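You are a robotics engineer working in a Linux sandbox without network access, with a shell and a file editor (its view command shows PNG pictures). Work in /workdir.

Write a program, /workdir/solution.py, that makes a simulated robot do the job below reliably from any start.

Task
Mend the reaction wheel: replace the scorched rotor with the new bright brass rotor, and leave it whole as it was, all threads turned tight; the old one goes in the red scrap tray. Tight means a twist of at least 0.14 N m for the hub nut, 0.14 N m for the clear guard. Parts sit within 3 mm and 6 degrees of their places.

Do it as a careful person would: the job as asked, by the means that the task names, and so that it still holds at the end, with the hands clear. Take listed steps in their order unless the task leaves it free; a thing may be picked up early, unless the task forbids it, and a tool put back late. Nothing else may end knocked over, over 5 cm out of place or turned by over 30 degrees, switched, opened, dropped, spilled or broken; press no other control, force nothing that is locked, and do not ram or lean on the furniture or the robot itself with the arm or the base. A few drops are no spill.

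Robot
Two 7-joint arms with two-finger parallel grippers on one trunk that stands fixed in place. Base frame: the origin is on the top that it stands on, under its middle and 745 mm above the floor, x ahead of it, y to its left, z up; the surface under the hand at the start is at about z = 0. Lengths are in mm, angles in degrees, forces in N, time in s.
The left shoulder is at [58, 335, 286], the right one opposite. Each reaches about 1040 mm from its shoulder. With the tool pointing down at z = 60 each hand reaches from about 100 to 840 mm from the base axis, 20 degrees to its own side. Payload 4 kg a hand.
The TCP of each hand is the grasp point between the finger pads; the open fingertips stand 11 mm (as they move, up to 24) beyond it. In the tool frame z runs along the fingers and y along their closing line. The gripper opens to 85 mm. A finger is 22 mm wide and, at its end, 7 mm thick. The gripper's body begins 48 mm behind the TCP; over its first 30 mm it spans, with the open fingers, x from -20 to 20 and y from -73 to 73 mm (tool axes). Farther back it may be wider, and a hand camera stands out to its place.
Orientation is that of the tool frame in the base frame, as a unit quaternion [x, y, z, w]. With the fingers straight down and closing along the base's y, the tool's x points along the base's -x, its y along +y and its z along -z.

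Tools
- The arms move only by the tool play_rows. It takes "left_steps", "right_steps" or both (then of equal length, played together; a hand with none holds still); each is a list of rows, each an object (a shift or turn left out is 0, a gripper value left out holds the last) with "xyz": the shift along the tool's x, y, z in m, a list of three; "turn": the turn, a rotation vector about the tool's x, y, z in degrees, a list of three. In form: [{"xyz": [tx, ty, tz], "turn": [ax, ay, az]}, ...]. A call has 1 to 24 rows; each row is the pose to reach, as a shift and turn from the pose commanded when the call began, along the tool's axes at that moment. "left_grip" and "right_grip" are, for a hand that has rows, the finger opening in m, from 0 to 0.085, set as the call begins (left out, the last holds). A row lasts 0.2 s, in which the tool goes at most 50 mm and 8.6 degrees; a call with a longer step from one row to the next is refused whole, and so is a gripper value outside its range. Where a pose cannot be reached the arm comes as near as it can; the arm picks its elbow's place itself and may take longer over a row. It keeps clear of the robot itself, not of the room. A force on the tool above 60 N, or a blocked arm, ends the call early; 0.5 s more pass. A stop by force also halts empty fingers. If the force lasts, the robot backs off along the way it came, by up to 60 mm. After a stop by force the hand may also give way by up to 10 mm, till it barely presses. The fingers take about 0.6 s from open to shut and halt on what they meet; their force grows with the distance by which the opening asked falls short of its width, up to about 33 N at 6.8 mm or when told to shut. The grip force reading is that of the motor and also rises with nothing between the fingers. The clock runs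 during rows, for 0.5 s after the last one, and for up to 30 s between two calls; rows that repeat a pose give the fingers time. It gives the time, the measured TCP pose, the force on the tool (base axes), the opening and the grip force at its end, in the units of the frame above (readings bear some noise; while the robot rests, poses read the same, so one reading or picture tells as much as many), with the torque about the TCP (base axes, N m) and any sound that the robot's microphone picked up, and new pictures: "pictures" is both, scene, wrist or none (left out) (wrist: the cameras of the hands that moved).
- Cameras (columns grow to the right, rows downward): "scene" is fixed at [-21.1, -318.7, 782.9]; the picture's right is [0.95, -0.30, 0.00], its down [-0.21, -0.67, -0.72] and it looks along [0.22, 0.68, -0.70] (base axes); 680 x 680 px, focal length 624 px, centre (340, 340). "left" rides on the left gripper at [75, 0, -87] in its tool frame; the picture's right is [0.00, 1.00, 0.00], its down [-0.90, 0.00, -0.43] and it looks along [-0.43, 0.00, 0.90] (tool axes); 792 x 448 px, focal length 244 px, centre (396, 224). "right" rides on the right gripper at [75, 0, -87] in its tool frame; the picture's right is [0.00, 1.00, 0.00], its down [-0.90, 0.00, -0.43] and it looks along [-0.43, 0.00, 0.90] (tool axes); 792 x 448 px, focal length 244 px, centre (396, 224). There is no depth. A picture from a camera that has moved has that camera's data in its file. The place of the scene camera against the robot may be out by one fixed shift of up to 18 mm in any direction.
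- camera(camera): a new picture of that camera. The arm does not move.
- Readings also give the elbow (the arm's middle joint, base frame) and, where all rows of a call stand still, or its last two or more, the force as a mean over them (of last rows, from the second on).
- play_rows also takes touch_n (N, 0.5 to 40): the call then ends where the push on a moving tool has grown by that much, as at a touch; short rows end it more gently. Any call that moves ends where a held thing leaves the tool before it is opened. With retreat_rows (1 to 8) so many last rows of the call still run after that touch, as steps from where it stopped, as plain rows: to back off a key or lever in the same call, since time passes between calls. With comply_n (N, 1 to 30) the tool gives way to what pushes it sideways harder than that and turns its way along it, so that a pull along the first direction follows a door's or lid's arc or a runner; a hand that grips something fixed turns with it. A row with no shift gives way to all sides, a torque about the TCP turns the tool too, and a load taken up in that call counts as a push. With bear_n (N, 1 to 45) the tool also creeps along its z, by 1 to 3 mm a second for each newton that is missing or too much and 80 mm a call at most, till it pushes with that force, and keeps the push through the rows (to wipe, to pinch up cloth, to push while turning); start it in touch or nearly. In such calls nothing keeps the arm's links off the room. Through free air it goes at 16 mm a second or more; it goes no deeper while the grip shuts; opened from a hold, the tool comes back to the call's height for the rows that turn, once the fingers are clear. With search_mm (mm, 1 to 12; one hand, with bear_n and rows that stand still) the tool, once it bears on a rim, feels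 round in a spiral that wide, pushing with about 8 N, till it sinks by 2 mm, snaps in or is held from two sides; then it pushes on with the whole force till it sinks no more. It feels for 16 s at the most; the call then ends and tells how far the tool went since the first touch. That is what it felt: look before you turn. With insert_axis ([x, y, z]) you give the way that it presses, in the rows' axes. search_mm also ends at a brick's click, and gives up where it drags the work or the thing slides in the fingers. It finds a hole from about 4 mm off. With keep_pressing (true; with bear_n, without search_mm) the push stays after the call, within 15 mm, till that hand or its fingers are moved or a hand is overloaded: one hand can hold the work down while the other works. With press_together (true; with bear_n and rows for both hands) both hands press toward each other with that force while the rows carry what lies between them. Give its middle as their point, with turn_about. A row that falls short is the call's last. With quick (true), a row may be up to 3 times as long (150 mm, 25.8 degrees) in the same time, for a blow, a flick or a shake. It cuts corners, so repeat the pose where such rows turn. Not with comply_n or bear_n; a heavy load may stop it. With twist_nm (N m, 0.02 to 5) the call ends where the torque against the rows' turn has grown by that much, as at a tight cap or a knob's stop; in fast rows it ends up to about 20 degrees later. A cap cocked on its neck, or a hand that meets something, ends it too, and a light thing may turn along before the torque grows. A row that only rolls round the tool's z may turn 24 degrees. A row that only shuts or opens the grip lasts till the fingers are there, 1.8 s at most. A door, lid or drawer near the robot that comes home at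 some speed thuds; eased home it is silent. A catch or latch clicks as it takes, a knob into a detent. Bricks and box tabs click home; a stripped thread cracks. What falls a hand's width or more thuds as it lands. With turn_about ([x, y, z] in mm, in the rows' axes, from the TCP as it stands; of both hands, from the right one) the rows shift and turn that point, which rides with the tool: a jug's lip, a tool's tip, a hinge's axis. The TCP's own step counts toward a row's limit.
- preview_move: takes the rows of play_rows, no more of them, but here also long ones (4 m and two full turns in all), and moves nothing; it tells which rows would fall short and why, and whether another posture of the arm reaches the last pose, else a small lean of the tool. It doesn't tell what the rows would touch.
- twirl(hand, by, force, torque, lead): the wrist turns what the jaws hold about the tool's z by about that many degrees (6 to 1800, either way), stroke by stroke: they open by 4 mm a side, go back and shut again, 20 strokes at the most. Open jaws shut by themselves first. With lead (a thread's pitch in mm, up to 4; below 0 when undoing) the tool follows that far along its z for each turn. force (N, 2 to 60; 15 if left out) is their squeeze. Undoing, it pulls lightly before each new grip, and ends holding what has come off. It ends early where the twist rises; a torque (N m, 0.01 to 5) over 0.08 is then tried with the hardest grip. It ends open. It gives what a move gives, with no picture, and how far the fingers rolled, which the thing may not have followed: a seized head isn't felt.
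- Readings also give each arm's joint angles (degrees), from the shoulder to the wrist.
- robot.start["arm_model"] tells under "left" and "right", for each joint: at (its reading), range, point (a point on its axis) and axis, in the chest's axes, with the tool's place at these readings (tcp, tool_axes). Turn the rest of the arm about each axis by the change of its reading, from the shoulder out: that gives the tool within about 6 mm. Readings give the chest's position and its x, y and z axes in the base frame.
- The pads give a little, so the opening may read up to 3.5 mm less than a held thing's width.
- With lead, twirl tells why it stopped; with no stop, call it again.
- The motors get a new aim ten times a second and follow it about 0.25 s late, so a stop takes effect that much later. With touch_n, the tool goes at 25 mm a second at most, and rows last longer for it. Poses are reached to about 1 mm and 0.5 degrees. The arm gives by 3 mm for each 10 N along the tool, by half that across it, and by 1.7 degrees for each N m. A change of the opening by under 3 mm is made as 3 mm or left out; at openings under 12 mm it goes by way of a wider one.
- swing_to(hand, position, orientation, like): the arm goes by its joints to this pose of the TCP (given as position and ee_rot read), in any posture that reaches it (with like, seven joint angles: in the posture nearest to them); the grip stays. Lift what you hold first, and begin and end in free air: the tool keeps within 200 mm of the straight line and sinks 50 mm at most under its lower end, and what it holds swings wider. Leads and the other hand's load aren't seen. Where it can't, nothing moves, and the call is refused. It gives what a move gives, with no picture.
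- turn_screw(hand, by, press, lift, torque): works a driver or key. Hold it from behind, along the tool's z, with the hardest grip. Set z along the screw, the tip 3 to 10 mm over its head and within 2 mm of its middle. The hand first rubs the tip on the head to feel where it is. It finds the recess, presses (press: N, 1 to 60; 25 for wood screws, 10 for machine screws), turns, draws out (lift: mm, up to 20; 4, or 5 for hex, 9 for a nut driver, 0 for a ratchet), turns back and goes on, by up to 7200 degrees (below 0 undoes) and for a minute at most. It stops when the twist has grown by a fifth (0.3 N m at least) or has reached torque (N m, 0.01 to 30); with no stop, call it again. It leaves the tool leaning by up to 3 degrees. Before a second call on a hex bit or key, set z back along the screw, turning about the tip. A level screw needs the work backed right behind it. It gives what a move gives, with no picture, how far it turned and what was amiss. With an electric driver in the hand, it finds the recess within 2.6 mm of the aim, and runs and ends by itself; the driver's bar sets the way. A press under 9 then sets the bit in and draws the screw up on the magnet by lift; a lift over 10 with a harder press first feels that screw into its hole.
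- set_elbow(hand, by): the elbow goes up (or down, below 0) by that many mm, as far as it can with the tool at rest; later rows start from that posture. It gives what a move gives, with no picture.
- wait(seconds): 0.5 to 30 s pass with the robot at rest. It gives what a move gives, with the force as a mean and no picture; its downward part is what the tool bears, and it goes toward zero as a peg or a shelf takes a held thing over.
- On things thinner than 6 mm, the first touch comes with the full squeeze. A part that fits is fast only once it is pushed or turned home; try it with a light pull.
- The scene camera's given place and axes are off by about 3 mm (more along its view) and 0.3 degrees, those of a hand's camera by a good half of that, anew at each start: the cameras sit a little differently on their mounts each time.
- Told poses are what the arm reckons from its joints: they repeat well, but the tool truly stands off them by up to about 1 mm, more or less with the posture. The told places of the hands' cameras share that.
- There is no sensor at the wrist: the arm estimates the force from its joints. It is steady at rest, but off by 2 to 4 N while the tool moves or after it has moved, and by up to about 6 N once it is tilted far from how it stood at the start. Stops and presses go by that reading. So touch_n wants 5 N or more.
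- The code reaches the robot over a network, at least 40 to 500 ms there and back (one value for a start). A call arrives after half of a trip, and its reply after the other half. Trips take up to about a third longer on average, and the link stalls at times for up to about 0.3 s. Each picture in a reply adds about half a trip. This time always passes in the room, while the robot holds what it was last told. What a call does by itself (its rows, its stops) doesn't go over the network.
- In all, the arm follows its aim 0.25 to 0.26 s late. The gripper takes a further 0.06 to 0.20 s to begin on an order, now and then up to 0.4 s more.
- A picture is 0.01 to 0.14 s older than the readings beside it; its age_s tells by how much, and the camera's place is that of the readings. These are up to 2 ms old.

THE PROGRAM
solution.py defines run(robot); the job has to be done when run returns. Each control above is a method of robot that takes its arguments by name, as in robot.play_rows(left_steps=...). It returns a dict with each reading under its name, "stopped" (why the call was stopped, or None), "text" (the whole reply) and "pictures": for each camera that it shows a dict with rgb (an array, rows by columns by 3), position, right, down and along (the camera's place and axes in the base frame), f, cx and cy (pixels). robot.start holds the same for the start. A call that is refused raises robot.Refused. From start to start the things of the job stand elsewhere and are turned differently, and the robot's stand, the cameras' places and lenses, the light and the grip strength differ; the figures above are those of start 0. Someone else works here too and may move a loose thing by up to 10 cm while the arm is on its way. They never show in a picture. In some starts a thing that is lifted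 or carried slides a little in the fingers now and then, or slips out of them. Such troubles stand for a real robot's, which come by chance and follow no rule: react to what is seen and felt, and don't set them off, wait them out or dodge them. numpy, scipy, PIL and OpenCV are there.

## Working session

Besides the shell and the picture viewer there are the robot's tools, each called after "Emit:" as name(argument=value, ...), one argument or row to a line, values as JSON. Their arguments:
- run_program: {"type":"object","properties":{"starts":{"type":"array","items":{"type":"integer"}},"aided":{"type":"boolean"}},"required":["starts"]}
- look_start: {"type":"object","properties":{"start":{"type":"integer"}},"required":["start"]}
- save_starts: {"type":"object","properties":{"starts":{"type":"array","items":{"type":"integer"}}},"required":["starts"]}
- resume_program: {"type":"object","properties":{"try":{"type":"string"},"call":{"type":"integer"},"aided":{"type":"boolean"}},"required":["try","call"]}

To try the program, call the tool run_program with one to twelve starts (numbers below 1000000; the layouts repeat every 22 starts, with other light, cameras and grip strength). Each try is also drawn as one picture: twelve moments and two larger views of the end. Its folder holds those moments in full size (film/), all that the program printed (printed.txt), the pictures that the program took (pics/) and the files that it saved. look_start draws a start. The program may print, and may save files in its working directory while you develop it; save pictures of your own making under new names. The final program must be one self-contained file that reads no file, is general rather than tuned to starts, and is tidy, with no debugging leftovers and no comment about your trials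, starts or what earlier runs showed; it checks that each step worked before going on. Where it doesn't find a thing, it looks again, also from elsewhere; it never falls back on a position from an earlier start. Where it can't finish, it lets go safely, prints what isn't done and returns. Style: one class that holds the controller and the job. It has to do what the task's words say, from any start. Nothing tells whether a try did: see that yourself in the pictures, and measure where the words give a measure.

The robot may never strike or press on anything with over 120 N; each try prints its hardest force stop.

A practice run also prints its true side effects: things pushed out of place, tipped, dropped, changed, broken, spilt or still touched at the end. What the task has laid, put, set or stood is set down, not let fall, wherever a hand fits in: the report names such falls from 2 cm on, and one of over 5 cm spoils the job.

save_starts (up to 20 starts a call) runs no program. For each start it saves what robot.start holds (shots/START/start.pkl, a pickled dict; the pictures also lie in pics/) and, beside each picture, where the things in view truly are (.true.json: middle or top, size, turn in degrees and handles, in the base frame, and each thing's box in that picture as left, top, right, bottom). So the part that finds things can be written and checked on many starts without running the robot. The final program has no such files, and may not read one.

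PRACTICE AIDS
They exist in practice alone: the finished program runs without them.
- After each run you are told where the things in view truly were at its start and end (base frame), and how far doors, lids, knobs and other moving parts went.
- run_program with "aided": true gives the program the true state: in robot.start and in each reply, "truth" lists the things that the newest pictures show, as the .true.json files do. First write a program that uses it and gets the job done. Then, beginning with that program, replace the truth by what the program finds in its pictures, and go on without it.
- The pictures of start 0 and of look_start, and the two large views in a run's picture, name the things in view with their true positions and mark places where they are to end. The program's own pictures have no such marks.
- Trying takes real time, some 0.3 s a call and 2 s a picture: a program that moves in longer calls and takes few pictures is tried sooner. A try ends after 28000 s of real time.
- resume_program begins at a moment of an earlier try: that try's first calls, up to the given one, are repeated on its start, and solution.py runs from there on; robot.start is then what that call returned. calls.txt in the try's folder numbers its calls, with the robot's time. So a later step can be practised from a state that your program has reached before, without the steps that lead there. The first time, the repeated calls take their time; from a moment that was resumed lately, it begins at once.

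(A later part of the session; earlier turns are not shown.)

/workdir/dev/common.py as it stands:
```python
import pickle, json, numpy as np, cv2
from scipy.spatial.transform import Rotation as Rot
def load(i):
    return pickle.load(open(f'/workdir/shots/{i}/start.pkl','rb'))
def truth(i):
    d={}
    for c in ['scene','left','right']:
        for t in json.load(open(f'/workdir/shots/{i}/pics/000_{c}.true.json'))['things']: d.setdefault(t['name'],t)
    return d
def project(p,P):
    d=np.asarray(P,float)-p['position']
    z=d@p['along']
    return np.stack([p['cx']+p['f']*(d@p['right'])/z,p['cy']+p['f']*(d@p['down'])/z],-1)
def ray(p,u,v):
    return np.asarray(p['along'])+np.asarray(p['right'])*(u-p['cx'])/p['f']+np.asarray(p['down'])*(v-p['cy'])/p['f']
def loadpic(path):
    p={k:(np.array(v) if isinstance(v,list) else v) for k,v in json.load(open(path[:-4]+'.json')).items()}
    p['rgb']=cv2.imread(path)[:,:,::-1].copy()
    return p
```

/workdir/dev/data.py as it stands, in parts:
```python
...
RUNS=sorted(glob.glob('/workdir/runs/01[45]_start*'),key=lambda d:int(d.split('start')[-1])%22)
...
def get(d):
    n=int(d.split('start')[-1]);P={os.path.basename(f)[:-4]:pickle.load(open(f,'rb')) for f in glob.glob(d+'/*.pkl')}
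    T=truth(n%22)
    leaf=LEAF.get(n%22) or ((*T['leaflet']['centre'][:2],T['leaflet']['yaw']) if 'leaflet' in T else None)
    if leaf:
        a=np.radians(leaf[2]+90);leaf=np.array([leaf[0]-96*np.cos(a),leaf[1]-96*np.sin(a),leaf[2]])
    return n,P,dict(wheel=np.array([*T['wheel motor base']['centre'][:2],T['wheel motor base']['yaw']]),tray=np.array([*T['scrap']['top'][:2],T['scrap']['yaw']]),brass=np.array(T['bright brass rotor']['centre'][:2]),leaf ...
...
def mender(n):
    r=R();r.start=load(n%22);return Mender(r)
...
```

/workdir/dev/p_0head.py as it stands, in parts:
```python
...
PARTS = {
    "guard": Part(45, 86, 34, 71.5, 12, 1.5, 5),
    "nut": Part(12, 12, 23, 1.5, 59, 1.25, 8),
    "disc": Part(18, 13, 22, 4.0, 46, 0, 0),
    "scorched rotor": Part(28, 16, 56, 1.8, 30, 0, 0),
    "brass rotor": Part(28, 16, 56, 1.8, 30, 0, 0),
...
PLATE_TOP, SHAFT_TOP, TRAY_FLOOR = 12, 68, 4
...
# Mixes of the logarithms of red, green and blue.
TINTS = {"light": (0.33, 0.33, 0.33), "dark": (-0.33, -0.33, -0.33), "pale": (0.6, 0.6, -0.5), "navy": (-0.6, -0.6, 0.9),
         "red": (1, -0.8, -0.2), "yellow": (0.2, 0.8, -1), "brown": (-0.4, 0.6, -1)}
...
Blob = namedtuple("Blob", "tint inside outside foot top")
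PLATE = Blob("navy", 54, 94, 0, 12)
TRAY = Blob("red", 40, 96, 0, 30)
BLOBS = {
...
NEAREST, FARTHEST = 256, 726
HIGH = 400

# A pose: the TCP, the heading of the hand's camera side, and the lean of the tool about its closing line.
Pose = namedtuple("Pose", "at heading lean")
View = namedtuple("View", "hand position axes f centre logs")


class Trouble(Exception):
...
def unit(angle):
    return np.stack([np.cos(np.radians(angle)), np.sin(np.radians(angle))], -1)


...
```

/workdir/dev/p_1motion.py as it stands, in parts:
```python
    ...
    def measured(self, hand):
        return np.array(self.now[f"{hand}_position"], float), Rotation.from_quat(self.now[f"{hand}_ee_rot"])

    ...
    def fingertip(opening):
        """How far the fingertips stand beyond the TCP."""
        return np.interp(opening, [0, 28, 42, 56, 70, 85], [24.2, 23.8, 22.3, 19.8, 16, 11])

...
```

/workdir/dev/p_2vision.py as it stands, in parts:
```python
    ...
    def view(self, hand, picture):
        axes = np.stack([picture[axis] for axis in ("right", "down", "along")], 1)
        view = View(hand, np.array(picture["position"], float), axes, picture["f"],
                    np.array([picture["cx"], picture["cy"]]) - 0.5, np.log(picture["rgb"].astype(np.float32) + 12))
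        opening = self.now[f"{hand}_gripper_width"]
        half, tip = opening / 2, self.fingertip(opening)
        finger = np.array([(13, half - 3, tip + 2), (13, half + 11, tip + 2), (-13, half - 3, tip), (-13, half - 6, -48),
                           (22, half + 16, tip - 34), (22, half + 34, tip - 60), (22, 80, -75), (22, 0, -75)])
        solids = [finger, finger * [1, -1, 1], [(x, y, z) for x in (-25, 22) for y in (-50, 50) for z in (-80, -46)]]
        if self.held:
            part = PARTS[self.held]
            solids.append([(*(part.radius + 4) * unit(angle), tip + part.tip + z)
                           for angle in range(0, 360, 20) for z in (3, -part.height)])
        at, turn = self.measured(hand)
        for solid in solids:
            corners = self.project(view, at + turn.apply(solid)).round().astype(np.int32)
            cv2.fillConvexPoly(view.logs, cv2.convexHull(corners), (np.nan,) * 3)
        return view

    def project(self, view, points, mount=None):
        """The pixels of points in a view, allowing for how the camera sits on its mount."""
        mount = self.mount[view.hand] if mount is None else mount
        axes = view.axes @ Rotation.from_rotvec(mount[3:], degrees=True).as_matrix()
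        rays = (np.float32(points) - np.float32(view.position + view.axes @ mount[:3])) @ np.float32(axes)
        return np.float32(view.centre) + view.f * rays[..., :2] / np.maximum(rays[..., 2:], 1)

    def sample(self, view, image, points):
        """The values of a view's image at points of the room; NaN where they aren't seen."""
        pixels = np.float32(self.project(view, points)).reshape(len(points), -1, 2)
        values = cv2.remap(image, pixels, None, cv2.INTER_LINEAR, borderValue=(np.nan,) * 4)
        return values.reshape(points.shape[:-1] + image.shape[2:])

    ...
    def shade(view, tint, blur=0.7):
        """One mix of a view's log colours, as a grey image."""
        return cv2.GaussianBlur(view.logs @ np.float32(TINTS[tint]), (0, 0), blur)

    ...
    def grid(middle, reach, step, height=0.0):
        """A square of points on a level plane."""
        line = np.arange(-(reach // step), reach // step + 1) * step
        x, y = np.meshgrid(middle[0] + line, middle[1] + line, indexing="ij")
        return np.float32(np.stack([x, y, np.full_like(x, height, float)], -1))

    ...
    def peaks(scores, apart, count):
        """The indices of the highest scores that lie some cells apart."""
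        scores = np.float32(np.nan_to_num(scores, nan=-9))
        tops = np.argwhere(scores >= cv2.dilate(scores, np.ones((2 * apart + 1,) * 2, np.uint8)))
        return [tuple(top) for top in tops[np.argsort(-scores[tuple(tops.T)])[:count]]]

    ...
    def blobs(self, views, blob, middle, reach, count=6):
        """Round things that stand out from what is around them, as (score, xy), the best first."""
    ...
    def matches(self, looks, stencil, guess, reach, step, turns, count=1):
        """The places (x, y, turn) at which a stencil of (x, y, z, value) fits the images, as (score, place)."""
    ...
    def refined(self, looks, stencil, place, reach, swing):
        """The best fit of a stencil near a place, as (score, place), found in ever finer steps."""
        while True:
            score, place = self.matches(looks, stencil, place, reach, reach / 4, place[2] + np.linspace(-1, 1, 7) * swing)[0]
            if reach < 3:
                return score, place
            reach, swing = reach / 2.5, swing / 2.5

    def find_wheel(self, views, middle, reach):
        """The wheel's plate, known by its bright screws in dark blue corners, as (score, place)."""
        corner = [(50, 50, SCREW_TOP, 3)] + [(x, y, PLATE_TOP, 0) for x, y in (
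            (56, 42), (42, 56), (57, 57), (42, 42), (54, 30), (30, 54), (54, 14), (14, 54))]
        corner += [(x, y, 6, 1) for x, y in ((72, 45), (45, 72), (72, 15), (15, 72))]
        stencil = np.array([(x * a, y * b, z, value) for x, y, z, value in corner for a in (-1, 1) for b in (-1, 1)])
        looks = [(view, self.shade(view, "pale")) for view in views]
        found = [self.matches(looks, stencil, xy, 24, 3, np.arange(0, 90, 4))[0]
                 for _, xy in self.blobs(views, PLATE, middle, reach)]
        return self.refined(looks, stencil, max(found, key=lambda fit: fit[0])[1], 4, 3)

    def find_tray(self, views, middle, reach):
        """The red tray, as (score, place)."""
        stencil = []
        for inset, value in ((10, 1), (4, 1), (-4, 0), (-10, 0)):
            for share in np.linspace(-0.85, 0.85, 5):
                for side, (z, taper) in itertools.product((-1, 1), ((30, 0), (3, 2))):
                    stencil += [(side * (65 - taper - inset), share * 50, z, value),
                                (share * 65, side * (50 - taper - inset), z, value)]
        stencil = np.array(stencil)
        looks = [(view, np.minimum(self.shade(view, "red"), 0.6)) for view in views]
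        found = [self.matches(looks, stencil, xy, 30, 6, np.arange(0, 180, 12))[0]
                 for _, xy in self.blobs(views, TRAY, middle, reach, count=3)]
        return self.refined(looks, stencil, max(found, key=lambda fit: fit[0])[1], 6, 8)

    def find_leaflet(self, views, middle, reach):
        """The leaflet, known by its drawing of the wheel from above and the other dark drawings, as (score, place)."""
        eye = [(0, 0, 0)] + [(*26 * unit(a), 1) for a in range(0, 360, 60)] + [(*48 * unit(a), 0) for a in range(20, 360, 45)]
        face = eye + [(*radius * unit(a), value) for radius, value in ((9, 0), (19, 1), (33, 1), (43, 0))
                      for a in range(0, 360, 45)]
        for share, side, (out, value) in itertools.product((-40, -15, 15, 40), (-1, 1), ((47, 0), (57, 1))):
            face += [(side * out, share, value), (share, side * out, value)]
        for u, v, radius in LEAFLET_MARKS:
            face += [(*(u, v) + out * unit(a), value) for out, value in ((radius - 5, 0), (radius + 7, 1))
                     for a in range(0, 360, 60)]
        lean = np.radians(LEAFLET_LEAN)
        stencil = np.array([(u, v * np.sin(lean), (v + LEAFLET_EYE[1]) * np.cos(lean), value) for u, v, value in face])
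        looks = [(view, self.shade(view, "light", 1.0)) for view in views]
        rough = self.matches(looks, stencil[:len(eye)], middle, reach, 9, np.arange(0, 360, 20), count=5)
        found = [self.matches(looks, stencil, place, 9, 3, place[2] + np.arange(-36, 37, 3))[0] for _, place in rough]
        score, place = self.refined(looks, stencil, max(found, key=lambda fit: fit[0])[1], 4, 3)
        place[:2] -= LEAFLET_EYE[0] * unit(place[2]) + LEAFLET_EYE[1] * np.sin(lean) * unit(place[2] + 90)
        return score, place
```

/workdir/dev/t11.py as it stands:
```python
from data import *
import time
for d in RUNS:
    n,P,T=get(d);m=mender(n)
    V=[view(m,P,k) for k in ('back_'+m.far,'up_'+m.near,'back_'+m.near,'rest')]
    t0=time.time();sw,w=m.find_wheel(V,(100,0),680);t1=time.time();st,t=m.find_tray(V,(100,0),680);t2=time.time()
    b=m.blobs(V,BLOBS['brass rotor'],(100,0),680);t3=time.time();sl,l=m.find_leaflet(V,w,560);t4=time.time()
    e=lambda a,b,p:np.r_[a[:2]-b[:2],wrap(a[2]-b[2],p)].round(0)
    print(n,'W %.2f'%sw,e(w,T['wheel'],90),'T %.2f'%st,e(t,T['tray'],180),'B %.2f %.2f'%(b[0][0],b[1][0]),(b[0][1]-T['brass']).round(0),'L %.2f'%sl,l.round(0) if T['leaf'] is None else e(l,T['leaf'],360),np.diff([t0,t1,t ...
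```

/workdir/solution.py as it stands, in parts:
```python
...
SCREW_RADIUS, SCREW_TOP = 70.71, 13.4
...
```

View /workdir/tmp/s.png

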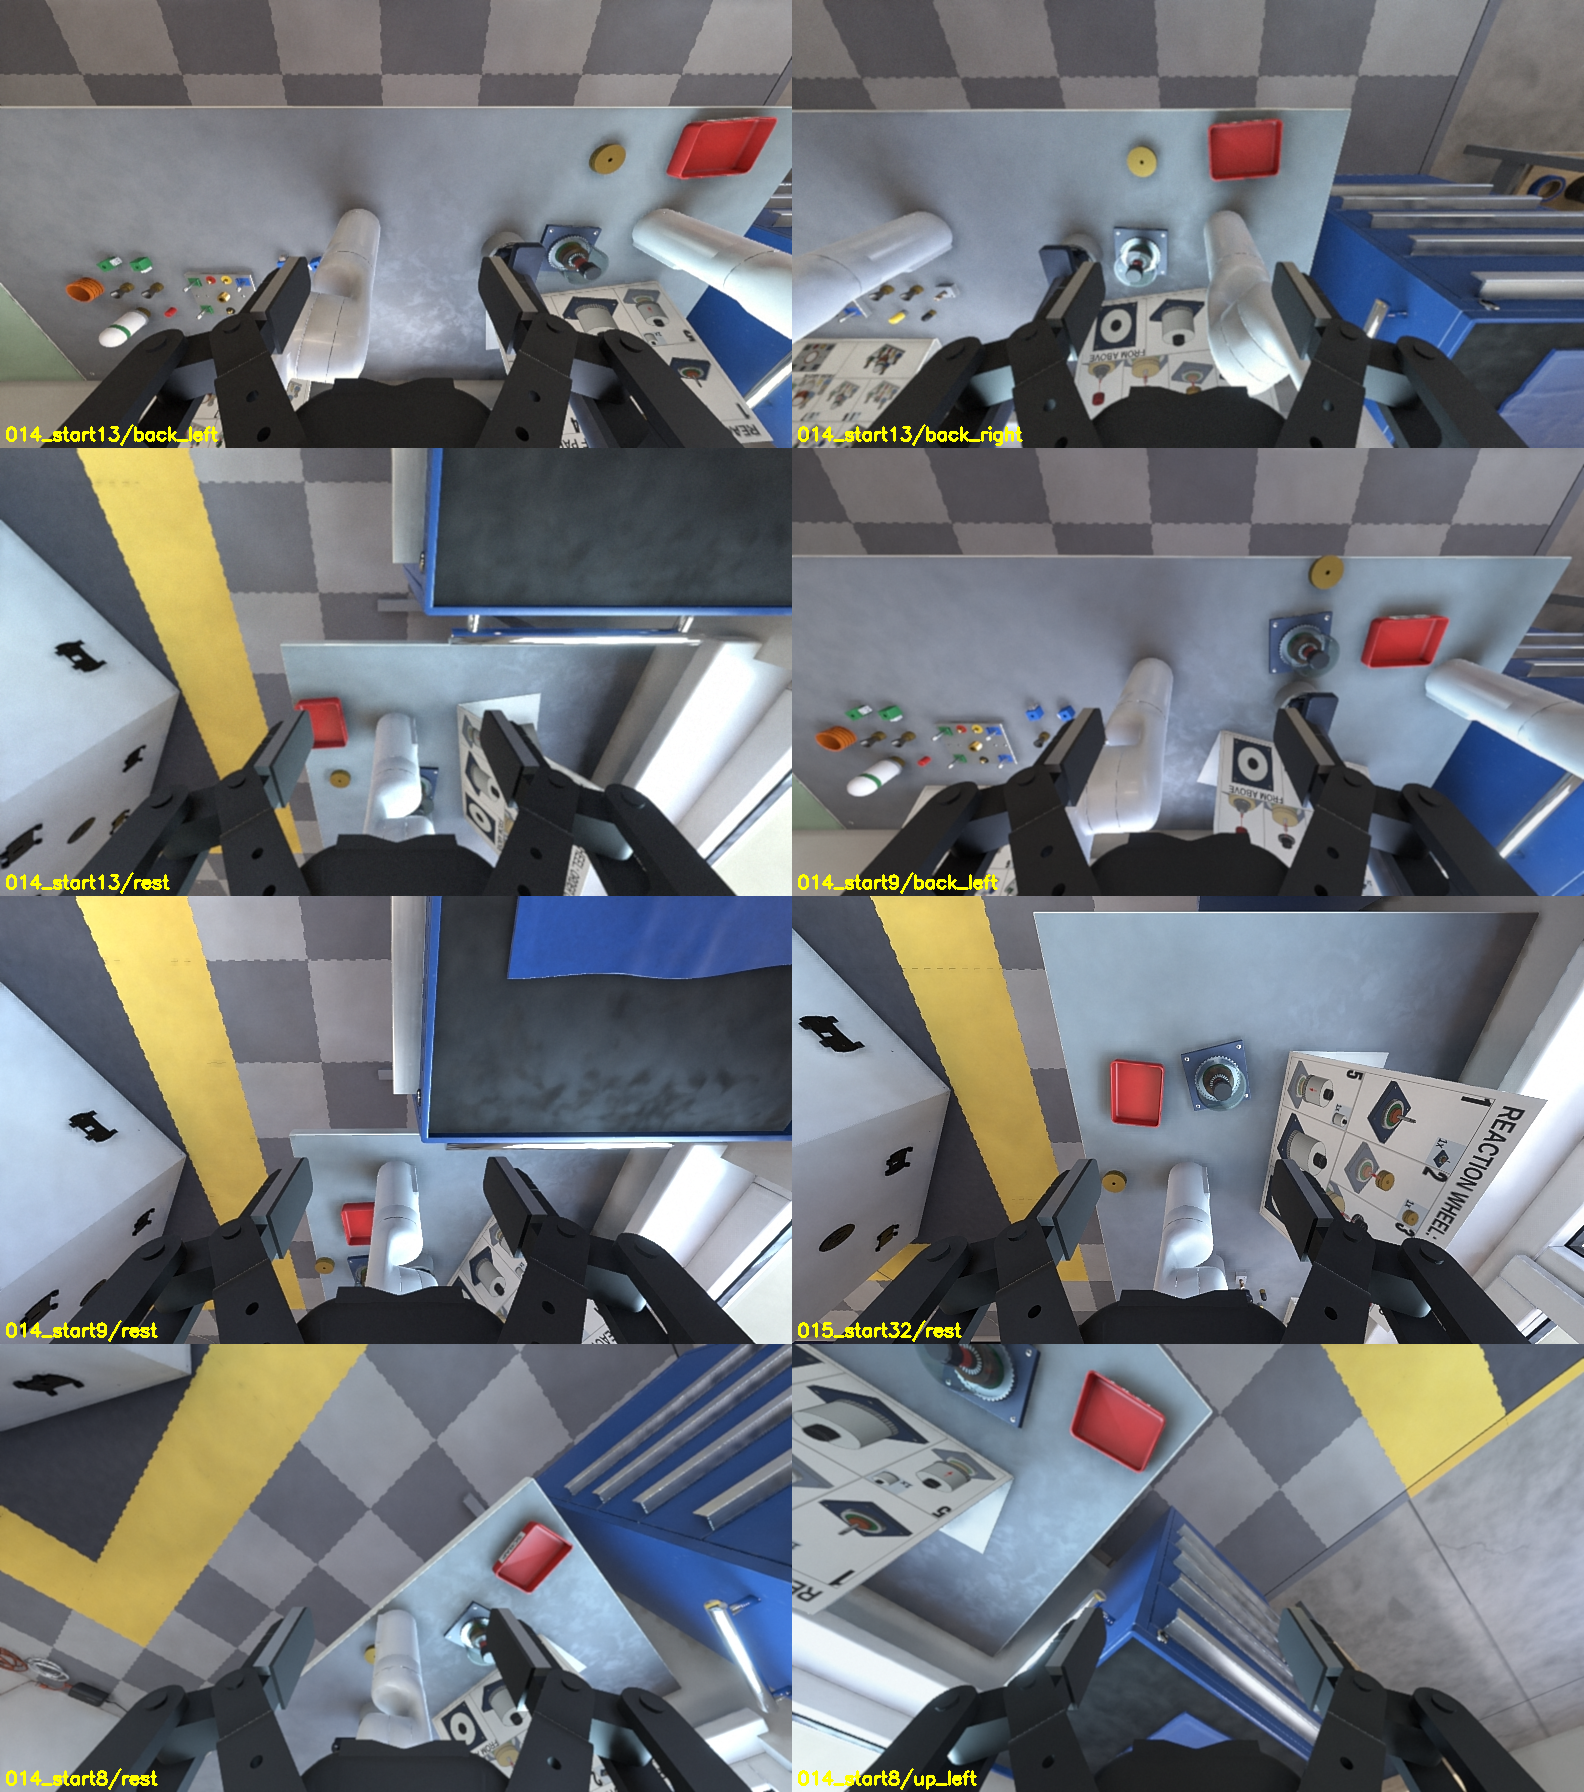

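```bash
cd /workdir && python3 - <<'E'
p='dev/p_2vision.py';s=open(p).read()
s=s.replace('''        found = [self.matches(looks, stencil, xy, 24, 3, np.arange(0, 90, 4))[0]
                 for _, xy in self.blobs(views, PLATE, middle, reach)]
''','''        rough = self.matches(looks, stencil[ROUGH], middle, reach, 7, np.arange(0, 90, 11.25), count=25)
        found = [self.matches(looks, stencil, place, 9, 2, place[2] + np.arange(-12, 13, 3))[0] for _, place in rough]
'''.replace("stencil[ROUGH]","outline"))
s=s.replace('''        looks = [(view, self.shade(view, "pale")) for view in views]
''','''        outline = [(x, y, PLATE_TOP, value) for x, y, value in ((52, 34, 0), (34, 52, 0), (74, 40, 1), (40, 74, 1), (27, 27, 1))]
        stencil, outline = (np.array([(x * a, y * b, z, value) for x, y, z, value in quarter for a in (-1, 1) for b in (-1, 1)])
                            for quarter in (corner, outline))
        looks = [(view, self.shade(view, "pale")) for view in views]
''')
s=s.replace('''        stencil = np.array([(x * a, y * b, z, value) for x, y, z, value in corner for a in (-1, 1) for b in (-1, 1)])
''','')
s=s.replace("np.arange(0, 360, 20), count=5)","np.arange(0, 360, 20), count=20)").replace("middle, reach, 9, np.arange(0, 360, 20)","middle, reach, 7, np.arange(0, 360, 20)")
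s=s.replace("eye = [(0, 0, 0)] + [","eye = [(4, 0, 0), (-4, 0, 0)] + [").replace("[(*48 * unit(a), 0) for a in range(20, 360, 45)]","[(*(46 + a % 90 / 4) * unit(a), 0) for a in range(0, 360, 45)]")
open(p,'w').write(s)
p='dev/p_0head.py';s=open(p).read()
s=s.replace('''PLATE = Blob("navy", 54, 94, 0, 12)\n''','').replace(''' "navy": (-0.6, -0.6, 0.9),''','')
open(p,'w').write(s)
E
cd dev; python3 t11.py
```

```text
22 W 0.86 [-2.  0. -0.] T 0.68 [ 2. -1.  1.] B 1.22 0.26 [ 0. -1.] L 2.21 [-1.  0. -0.] [1.5 0.5 1.  1.9]
23 W 0.85 [ 1.  1. -0.] T 0.92 [-0.  2.  1.] B 1.18 0.18 [ 5. -2.] L 1.44 [0. 2. 0.] [1.4 0.5 1.  2.1]
2 W 0.07 [  62. -504.   -9.] T 1.18 [2. 2. 1.] B 1.62 0.19 [-0. -1.] L 0.59 [ 2.  1. -1.] [1.4 0.5 1.  2. ]
25 W 0.82 [0. 4. 0.] T 1.12 [-2.  2.  0.] B 1.21 0.25 [0. 4.] L 1.53 [ 0.  4. -0.] [1.4 0.5 1.  2. ]
4 W 0.10 [  3.  -1. -34.] T 0.70 [-1. -1.  0.] B 0.74 0.20 [ 5. -2.] L 0.94 [  1. -10.   0.] [1.3 0.5 1.  1.9]
5 W 0.74 [ 4. -2. -0.] T 1.04 [ 3.  1. -0.] B 1.13 0.18 [ 5. -1.] L 1.66 [0. 2. 0.] [1.3 0.5 1.  1.9]
6 W 0.40 [ 4. -1. -0.] T 0.98 [ 0.  1. -1.] B 1.00 0.28 [ 0. -1.] L 1.64 [-4.  2.  1.] [1.4 0.5 1.  2. ]
7 W 0.93 [-1. -3. -0.] T 1.01 [-1. -1. -0.] B 1.21 0.30 [-1. -3.] L 1.51 [-2.  1.  0.] [1.4 0.5 1.1 2. ]
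8 W 0.62 [-2. -2. -0.] T 0.89 [-1. -1.  0.] B 1.24 0.22 [-3. -2.] L 1.06 [-3.  0. -0.] [1.4 0.5 1.  2. ]
9 W 0.09 [-5. -0. 33.] T 0.70 [-1. -0.  0.] B 1.25 0.20 [-2.  0.] L 0.08 [-22. 131. 176.] [1.3 0.5 1.  2. ]
32 W 0.08 [-77. 759. -26.] T 1.08 [0. 0. 1.] B 1.58 0.19 [ 0. -2.] L 0.09 [ -45. -325.  149.] [1.4 0.5 1.  2.1]
11 W 1.02 [ 0. -1. -0.] T 1.05 [-1.  0.  0.] B 1.16 0.23 [-1.  1.] L 1.76 [-2.  3. -0.] [1.4 0.5 1.  2. ]
12 W 0.75 [-1. -2.  0.] T 1.17 [-0. -1. -0.] B 1.23 0.28 [-3.  0.] L 1.41 [-1.  3. -0.] [1.4 0.5 1.  2.2]
13 W 0.09 [-15.  57. -45.] T 1.14 [-0. -2. -0.] B 1.51 0.18 [ 2. -0.] L 0.04 [ 190. -328. -127.] [1.4 0.5 1.  2.1]
14 W 0.84 [-3. -0. -0.] T 1.05 [ 1. -1. -0.] B 1.17 0.33 [-2.  0.] L 1.48 [-4.  3.  1.] [1.4 0.5 1.  2. ]
15 W 0.79 [-1. -1. -0.] T 0.88 [ 0. -1.  3.] B 1.16 0.35 [ 0. -1.] L 1.39 [ 1. -2. -1.] [1.4 0.5 1.  2.1]
16 W 1.08 [ 1. -3.  0.] T 1.08 [-0.  0.  0.] B 1.25 0.25 [2. 2.] L 1.47 [-1.  3.  0.] [1.4 0.5 1.  2. ]
17 W 0.74 [ 0.  0. -0.] T 0.62 [-2. -1. -0.] B 1.16 0.24 [-0.  2.] L 1.45 [-3.  1.  0.] [1.3 0.5 1.  1.9]
18 W 0.94 [ 0. -0. -0.] T 0.88 [-2. -2.  0.] B 1.20 0.31 [-3.  2.] L 1.48 [ 1.  1. -1.] [1.3 0.5 0.9 1.7]
19 W 0.58 [ 2. -1. -0.] T 0.86 [-2. -1.  0.] B 1.40 0.32 [ 1. -1.] L 1.30 [-2. -4.  0.] [1.2 0.4 1.  1.8]
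20 W 0.57 [ 1.  0. -1.] T 1.03 [ 1. -0. -0.] B 1.14 0.25 [-1.  2.] L 1.22 [-1.  3.  0.] [1.2 0.5 0.9 1.7]
21 W 0.78 [0. 1. 0.] T 1.07 [1. 1. 0.] B 1.69 0.34 [-1.  2.] L 1.52 [-2.  2.  0.] [1.2 0.5 0.9 1.6]
```

```bash
cd /workdir && python3 - <<'E'
p='dev/p_2vision.py';s=open(p).read()
a=s.index("    def find_wheel(");b=s.index("    def find_tray(")
s=s[:a]+'''    def find_wheel(self, views, middle, reach):
        """The wheel's plate, known by the bright screws in its dark blue corners, as (score, place)."""
        looks = [(view, self.shade(view, "pale", 0.5)) for view in views]
        cells, turns = self.grid(middle, reach + SCREW_RADIUS, 2.5, SCREW_TOP), np.arange(0, 90, 3)
        votes = np.zeros((len(turns), *cells.shape[:2]), np.float32)
        for view, image in looks:
            flat = np.nan_to_num(self.sample(view, image, cells), nan=9)
            dots = cv2.morphologyEx(flat, cv2.MORPH_TOPHAT, cv2.getStructuringElement(cv2.MORPH_ELLIPSE, (7, 7)))
            dots = cv2.dilate(np.minimum(dots, 0.4), np.ones((2, 2), np.uint8))
            for vote, turn in zip(votes, turns):
                shifts = np.round(SCREW_RADIUS * unit(turn + np.arange(45, 360, 90)) / 2.5).astype(int)
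                four = np.array([np.roll(dots, -shift, (0, 1)) for shift in shifts])
                vote += np.maximum(four.sum(0) - 2 * four.max(0), 0)
        quarter = [(50, 50, SCREW_TOP, 3)]
        for x, y, z, value in ((56, 42, 12, 0), (44, 42, 12, 0), (54, 30, 12, 0), (54, 14, 12, 0), (72, 45, 6, 1), (72, 15, 6, 1)):
            quarter += [(x, y, z, value), (y, x, z, value)]
        stencil = np.array([(x * a, y * b, z, value) for x, y, z, value in quarter for a in (-1, 1) for b in (-1, 1)])
        found = [self.matches(looks, stencil, cells[top], 4, 2, turns[votes[:, top[0], top[1]].argmax()] + np.arange(-2, 3, 2))[0]
                 for top in self.peaks(votes.max(0), 3, 150)]
        return self.refined(looks, stencil, max(found, key=lambda fit: fit[0])[1], 4, 3)

'''+s[b:]
open(p,'w').write(s)
E
cd dev; cat > t12.py <<'E'
from data import *
for d in RUNS:
    n,P,T=get(d);m=mender(n)
    V=[view(m,P,k) for k in ('back_'+m.far,'up_'+m.near,'back_'+m.near,'rest')]
    log=[];old=m.matches
    m.matches=lambda *a,**k:(log.append(old(*a,**k)),log[-1])[1]
    s,w=m.find_wheel(V,(100,0),680)
    L=[(l[0][0],np.linalg.norm(l[0][1][:2]-T['wheel'][:2])) for l in log[:150]]
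    print(n,'%.2f'%s,(w-T['wheel']).round(0)[:2],'rank',next((k for k,(a,e) in enumerate(L) if e<10),None),'false %.2f'%max(a for a,e in L if e>15))
E
python3 t12.py
```

```text
22 0.99 [2. 1.] rank 0 false 0.11
23 1.03 [1. 1.] rank 0 false 0.07
2 0.41 [-1.  3.] rank 0 false 0.10
25 1.11 [0. 4.] rank 0 false 0.08
4 0.56 [-3.  1.] rank 0 false 0.08
5 0.81 [ 4. -2.] rank 0 false 0.07
6 0.49 [-6.  4.] rank 0 false 0.08
7 1.06 [-2. -4.] rank 0 false 0.07
8 0.69 [-3. -1.] rank 0 false 0.06
9 0.76 [-4. -2.] rank 0 false 0.07
32 0.54 [-3.  0.] rank 0 false 0.10
11 1.14 [ 0. -2.] rank 0 false 0.07
12 0.91 [-1. -1.] rank 0 false 0.07
13 0.21 [2. 7.] rank 3 false 0.09
14 1.03 [-3. -0.] rank 0 false 0.06
15 1.02 [-1. -1.] rank 0 false 0.07
16 1.24 [ 0. -3.] rank 0 false 0.06
17 0.87 [1. 0.] rank 0 false 0.11
18 1.07 [ 0. -0.] rank 0 false 0.06
19 0.66 [ 2. -1.] rank 0 false 0.09
20 0.70 [ 1. -0.] rank 0 false 0.08
21 1.05 [1. 1.] rank 0 false 0.06
```

```bash
cd /workdir && sed -i 's/self.peaks(votes.max(0), 3, 150)/self.peaks(votes.max(0), 3, 50)/' dev/p_2vision.py; cd dev; cat > t12.py <<'E'
from data import *
ims=[]
for d in RUNS:
    if int(d.split('start')[-1]) not in (9,32,13,2): continue
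    n,P,T=get(d);m=mender(n)
    V=[view(m,P,k) for k in ('back_'+m.far,'up_'+m.near,'back_'+m.near,'rest')]
    log=[];old=m.matches
    m.matches=lambda *a,**k:(log.append(old(*a,**k)),log[-1])[1]
    s,l=m.find_leaflet(V,T['wheel'],560)
    print(n,s,l,T['leaf']);print([(round(a,2),p.round().tolist()) for a,p in log[0][:5]])
    for v in (V[0],V[2]): ims.append(np.nan_to_num(np.exp(v.logs)-12,nan=255).astype(np.uint8)[200:,200:700,::-1])
cv2.imwrite('/workdir/tmp/s.png',cv2.resize(np.vstack([np.hstack(ims[k:k+2]) for k in range(0,8,2)]),None,fx=1.3,fy=1.3))
E
python3 t12.py
```

```text
2 0.5868237540125847 [-146.94 -333.95   74.  ] [-149.27 -334.85   75.  ]
[(np.float64(0.89), [-143.0, -207.0, 80.0]), (np.float64(0.32), [-73.0, -718.0, 240.0]), (np.float64(0.29), [165.0, -298.0, 220.0]), (np.float64(0.29), [-136.0, -158.0, 260.0]), (np.float64(0.27), [-150.0, -249.0, 280.0])]
9 0.08188819140195847 [-21.17 129.61 176.  ] None
[(np.float64(0.57), [189.0, -462.0, 340.0]), (np.float64(0.33), [-70.0, -336.0, 140.0]), (np.float64(0.28), [161.0, -518.0, 320.0]), (np.float64(0.27), [-245.0, 133.0, 0.0]), (np.float64(0.26), [-175.0, -441.0, 0.0])]
32 0.08780401817648453 [ -43.88 -324.83  148.8 ] None
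[(np.float64(0.36), [-181.0, -289.0, 160.0]), (np.float64(0.27), [92.0, -996.0, 0.0]), (np.float64(0.25), [-223.0, -275.0, 340.0]), (np.float64(0.24), [-510.0, -548.0, 320.0]), (np.float64(0.24), [127.0, -870.0, 220.0])]
13 0.048273295629769564 [  -5.41 -225.5    65.4 ] [-118.18 -192.98   99.  ]
[(np.float64(0.41), [160.0, -701.0, 320.0]), (np.float64(0.4), [160.0, -610.0, 320.0]), (np.float64(0.29), [-218.0, -470.0, 320.0]), (np.float64(0.29), [-176.0, -645.0, 240.0]), (np.float64(0.29), [-428.0, -603.0, 60.0])]
```

View /workdir/tmp/s.png

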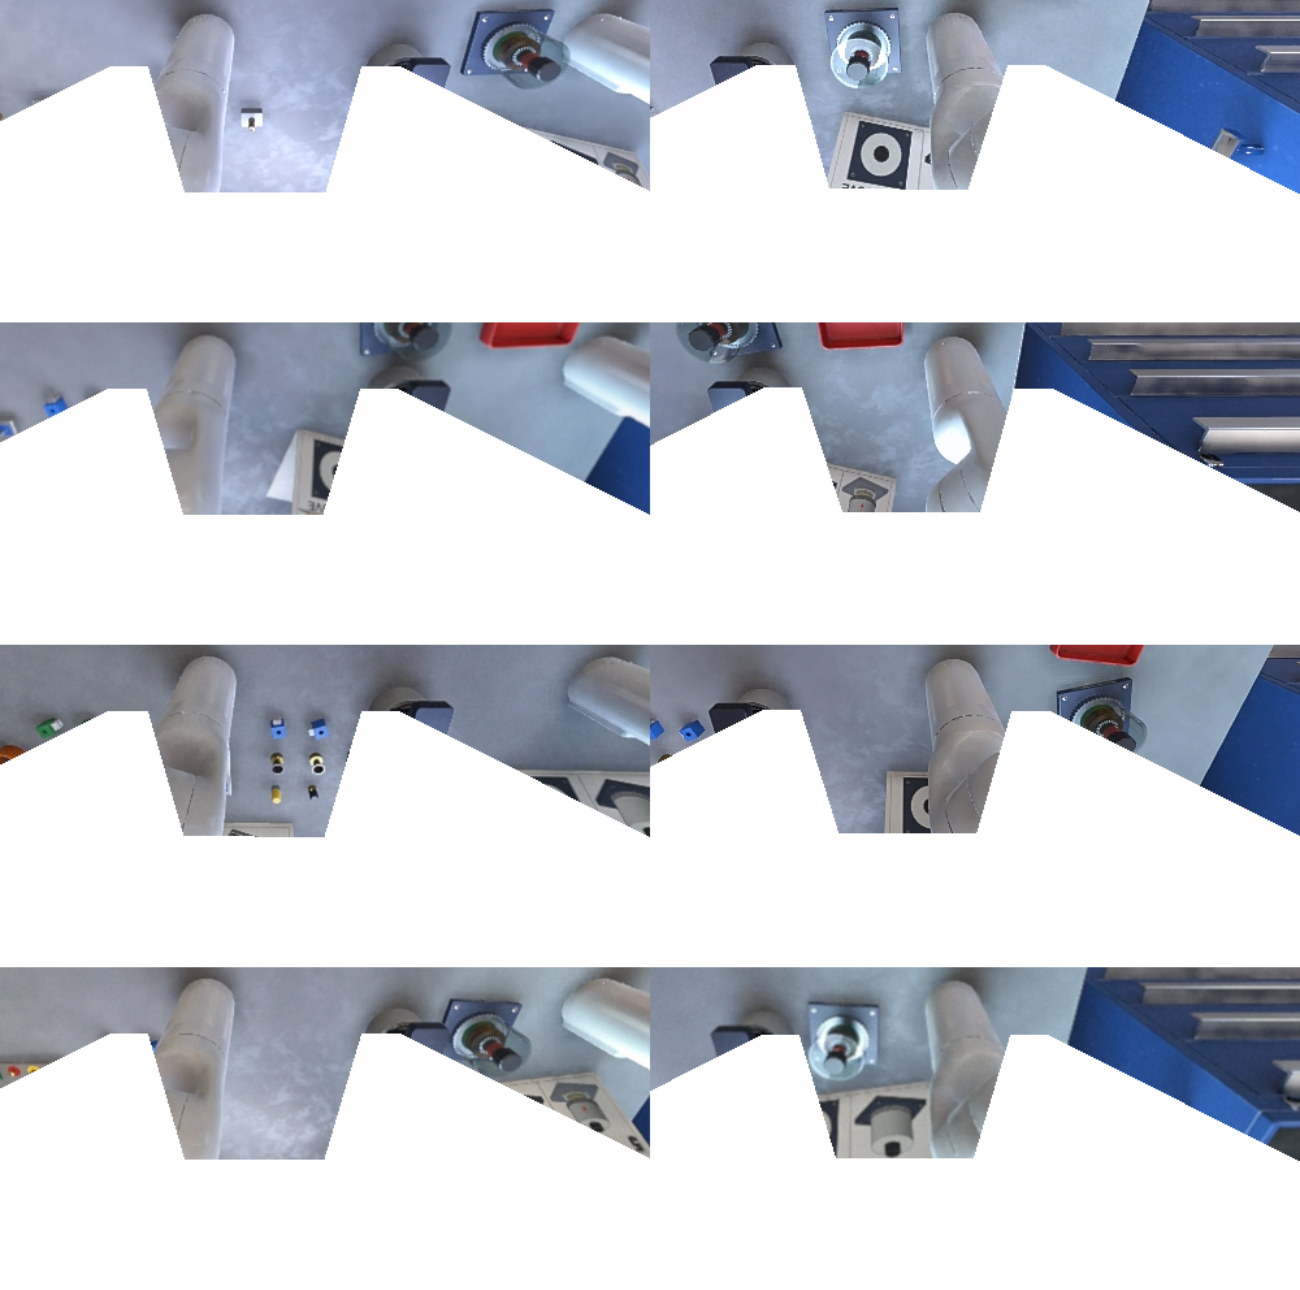

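```bash
cd /workdir && python3 - <<'E'
p='dev/p_2vision.py';s=open(p).read()
a=s.index("        half, tip = opening / 2");b=s.index("        return view\n")
s=s[:a]+'''        finger = (SHUT_FINGER + (OPEN_FINGER - SHUT_FINGER) * opening / 85) * view.f
        outlines = [view.centre + finger, view.centre + finger * [-1, 1]]
        if self.held:
            part, (at, turn) = PARTS[self.held], self.measured(hand)
            rim = [(*(part.radius + 3) * unit(angle), self.fingertip(opening) + part.tip + z)
                   for angle in range(0, 360, 20) for z in (2, -part.height)]
            outlines.append(cv2.convexHull(np.float32(self.project(view, at + turn.apply(rim)))))
        for outline in outlines:
            cv2.fillPoly(view.logs, [np.int32(outline)], (np.nan,) * 3)
'''+s[b:]
open(p,'w').write(s)
p='dev/p_0head.py';s=open(p).read()
s=s.replace('''HIGH = 400
''','''HIGH = 400
# The outline of a finger and half the palm in the hand's own picture, from its centre, in focal lengths.
OPEN_FINGER = np.array([(32, 11), (48, 11), (66, 32), (82, 35), (118, 47), (146, 95), (0, 95), (0, 63), (40, 63), (45, 53),
                        (32, 32)]) / 100
SHUT_FINGER = np.array([(-2, 4), (10, 4), (17, 22), (37, 27), (72, 48), (142, 95), (0, 95), (0, 63), (0, 63), (0, 53),
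                        (-2, 32)]) / 100
''')
open(p,'w').write(s)
E
cd dev; python3 t12.py; python3 t11.py
```

```text
2 0.7890892550349236 [-146.05 -333.76   75.8 ] [-149.27 -334.85   75.  ]
[(np.float64(1.64), [-143.0, -207.0, 80.0]), (np.float64(0.45), [-255.0, -515.0, 220.0]), (np.float64(0.4), [-472.0, -718.0, 280.0]), (np.float64(0.37), [-136.0, -158.0, 260.0]), (np.float64(0.37), [-395.0, -648.0, 340.0])]
9 0.6298814117908478 [-149.71  -35.67   71.2 ] None
[(np.float64(0.78), [-140.0, 91.0, 60.0]), (np.float64(0.58), [189.0, -462.0, 340.0]), (np.float64(0.33), [-70.0, -336.0, 140.0]), (np.float64(0.28), [161.0, -518.0, 320.0]), (np.float64(0.26), [-154.0, -441.0, 0.0])]
32 0.07594848796725273 [ -62.68 -368.25  129.  ] None
[(np.float64(0.31), [-181.0, -289.0, 160.0]), (np.float64(0.3), [-300.0, -1045.0, 200.0]), (np.float64(0.3), [15.0, -520.0, 340.0]), (np.float64(0.27), [92.0, -996.0, 0.0]), (np.float64(0.26), [-328.0, -338.0, 20.0])]
13 0.6796720940619707 [-116.12 -192.49  100.4 ] [-118.18 -192.98   99.  ]
[(np.float64(1.08), [-176.0, -71.0, 100.0]), (np.float64(0.41), [160.0, -701.0, 320.0]), (np.float64(0.4), [160.0, -610.0, 320.0]), (np.float64(0.35), [-141.0, -197.0, 200.0]), (np.float64(0.35), [-302.0, -554.0, 100.0])]
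22 W 1.07 [1. 1. 0.] T 0.68 [ 2. -1.  1.] B 1.57 0.26 [0. 3.] L 2.21 [-1.  1. -0.] [0.3 0.4 0.9 1.7]
23 W 1.03 [ 1.  1. -0.] T 0.93 [-0.  2.  1.] B 1.18 0.20 [ 5. -2.] L 1.45 [0. 2. 0.] [0.3 0.4 0.9 1.6]
2 W 0.41 [-1.  3.  0.] T 1.19 [2. 2. 1.] B 1.62 0.19 [-0. -1.] L 0.79 [2. 1. 0.] [0.3 0.4 0.9 1.7]
25 W 1.11 [0. 4. 0.] T 1.12 [-2.  1.  0.] B 1.21 0.25 [0. 4.] L 1.80 [-1.  3.  0.] [0.3 0.5 1.  1.8]
4 W 0.59 [ 4. -5.  0.] T 0.69 [-1. -2.  0.] B 0.74 0.27 [ 5. -2.] L 0.94 [  1. -10.   0.] [0.3 0.5 1.  1.8]
5 W 0.81 [ 4. -2. -0.] T 1.07 [ 3.  1. -0.] B 1.13 0.18 [ 5. -1.] L 1.67 [0. 2. 0.] [0.3 0.4 0.9 1.6]
6 W 0.49 [-6.  3. -0.] T 0.97 [ 0.  1. -1.] B 1.00 0.32 [ 0. -1.] L 1.65 [-4.  2.  1.] [0.3 0.4 0.9 1.5]
7 W 1.06 [-2. -4.  0.] T 1.02 [-1. -1. -0.] B 1.21 0.30 [-1. -3.] L 1.57 [-1.  1.  0.] [0.3 0.4 0.9 1.6]
8 W 0.69 [-3. -1. -0.] T 0.88 [-1. -1.  0.] B 1.24 0.22 [-3. -2.] L 1.11 [-3. -0. -0.] [0.3 0.4 0.9 1.5]
9 W 0.77 [-4. -2.  0.] T 0.73 [ 0. -0.  0.] B 1.28 0.20 [-2.  0.] L 0.63 [-150.  -36.   71.] [0.3 0.4 0.8 1.5]
32 W 0.53 [-4.  2. -1.] T 1.08 [0. 0. 1.] B 1.59 0.24 [ 0. -2.] L 0.08 [-258. -385.   32.] [0.3 0.4 0.9 1.5]
11 W 1.14 [ 0. -2. -0.] T 1.05 [-1.  0.  0.] B 1.17 0.23 [-1.  1.] L 1.77 [-2.  3. -0.] [0.3 0.4 0.9 1.5]
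12 W 0.91 [-1. -1.  0.] T 1.17 [-0. -1. -0.] B 1.23 0.28 [-3.  0.] L 1.56 [ 1.  2. -1.] [0.3 0.4 0.9 1.5]
13 W 0.19 [ 2.  7. -1.] T 1.13 [-0. -2. -0.] B 1.84 0.19 [ 2. -0.] L 0.68 [2. 1. 1.] [0.3 0.4 0.8 1.5]
14 W 1.03 [-3. -0.  0.] T 1.05 [ 1. -1. -0.] B 1.17 0.33 [-2.  0.] L 1.49 [-3.  3.  1.] [0.3 0.4 0.8 1.5]
15 W 1.02 [-1. -1.  0.] T 0.86 [ 0. -1.  1.] B 1.16 0.35 [ 0. -1.] L 1.41 [ 1. -2. -1.] [0.3 0.4 0.8 1.5]
16 W 1.24 [ 0. -3.  0.] T 1.08 [-0.  0.  0.] B 1.25 0.25 [2. 2.] L 1.52 [-2.  3.  0.] [0.3 0.4 0.9 1.5]
17 W 0.85 [1. 0. 0.] T 0.62 [-2. -1. -0.] B 1.16 0.32 [-0.  2.] L 1.48 [-3.  1.  0.] [0.3 0.4 0.8 1.5]
18 W 1.07 [ 0. -0.  0.] T 0.89 [-2. -2.  0.] B 1.20 0.31 [-3.  2.] L 1.58 [ 0.  1. -1.] [0.3 0.4 0.8 1.5]
19 W 0.64 [ 2. -1.  0.] T 0.88 [-2. -1.  0.] B 1.40 0.32 [ 1. -1.] L 1.44 [-2. -4.  0.] [0.3 0.4 0.8 1.5]
20 W 0.70 [ 1. -0. -1.] T 1.04 [ 1. -0. -0.] B 1.14 0.25 [-1.  2.] L 1.55 [-1.  3.  0.] [0.3 0.4 0.9 1.5]
21 W 1.05 [1. 1. 0.] T 1.05 [1. 1. 0.] B 1.71 0.34 [-1.  2.] L 1.61 [-2.  2.  0.] [0.3 0.4 0.8 1.4]
```

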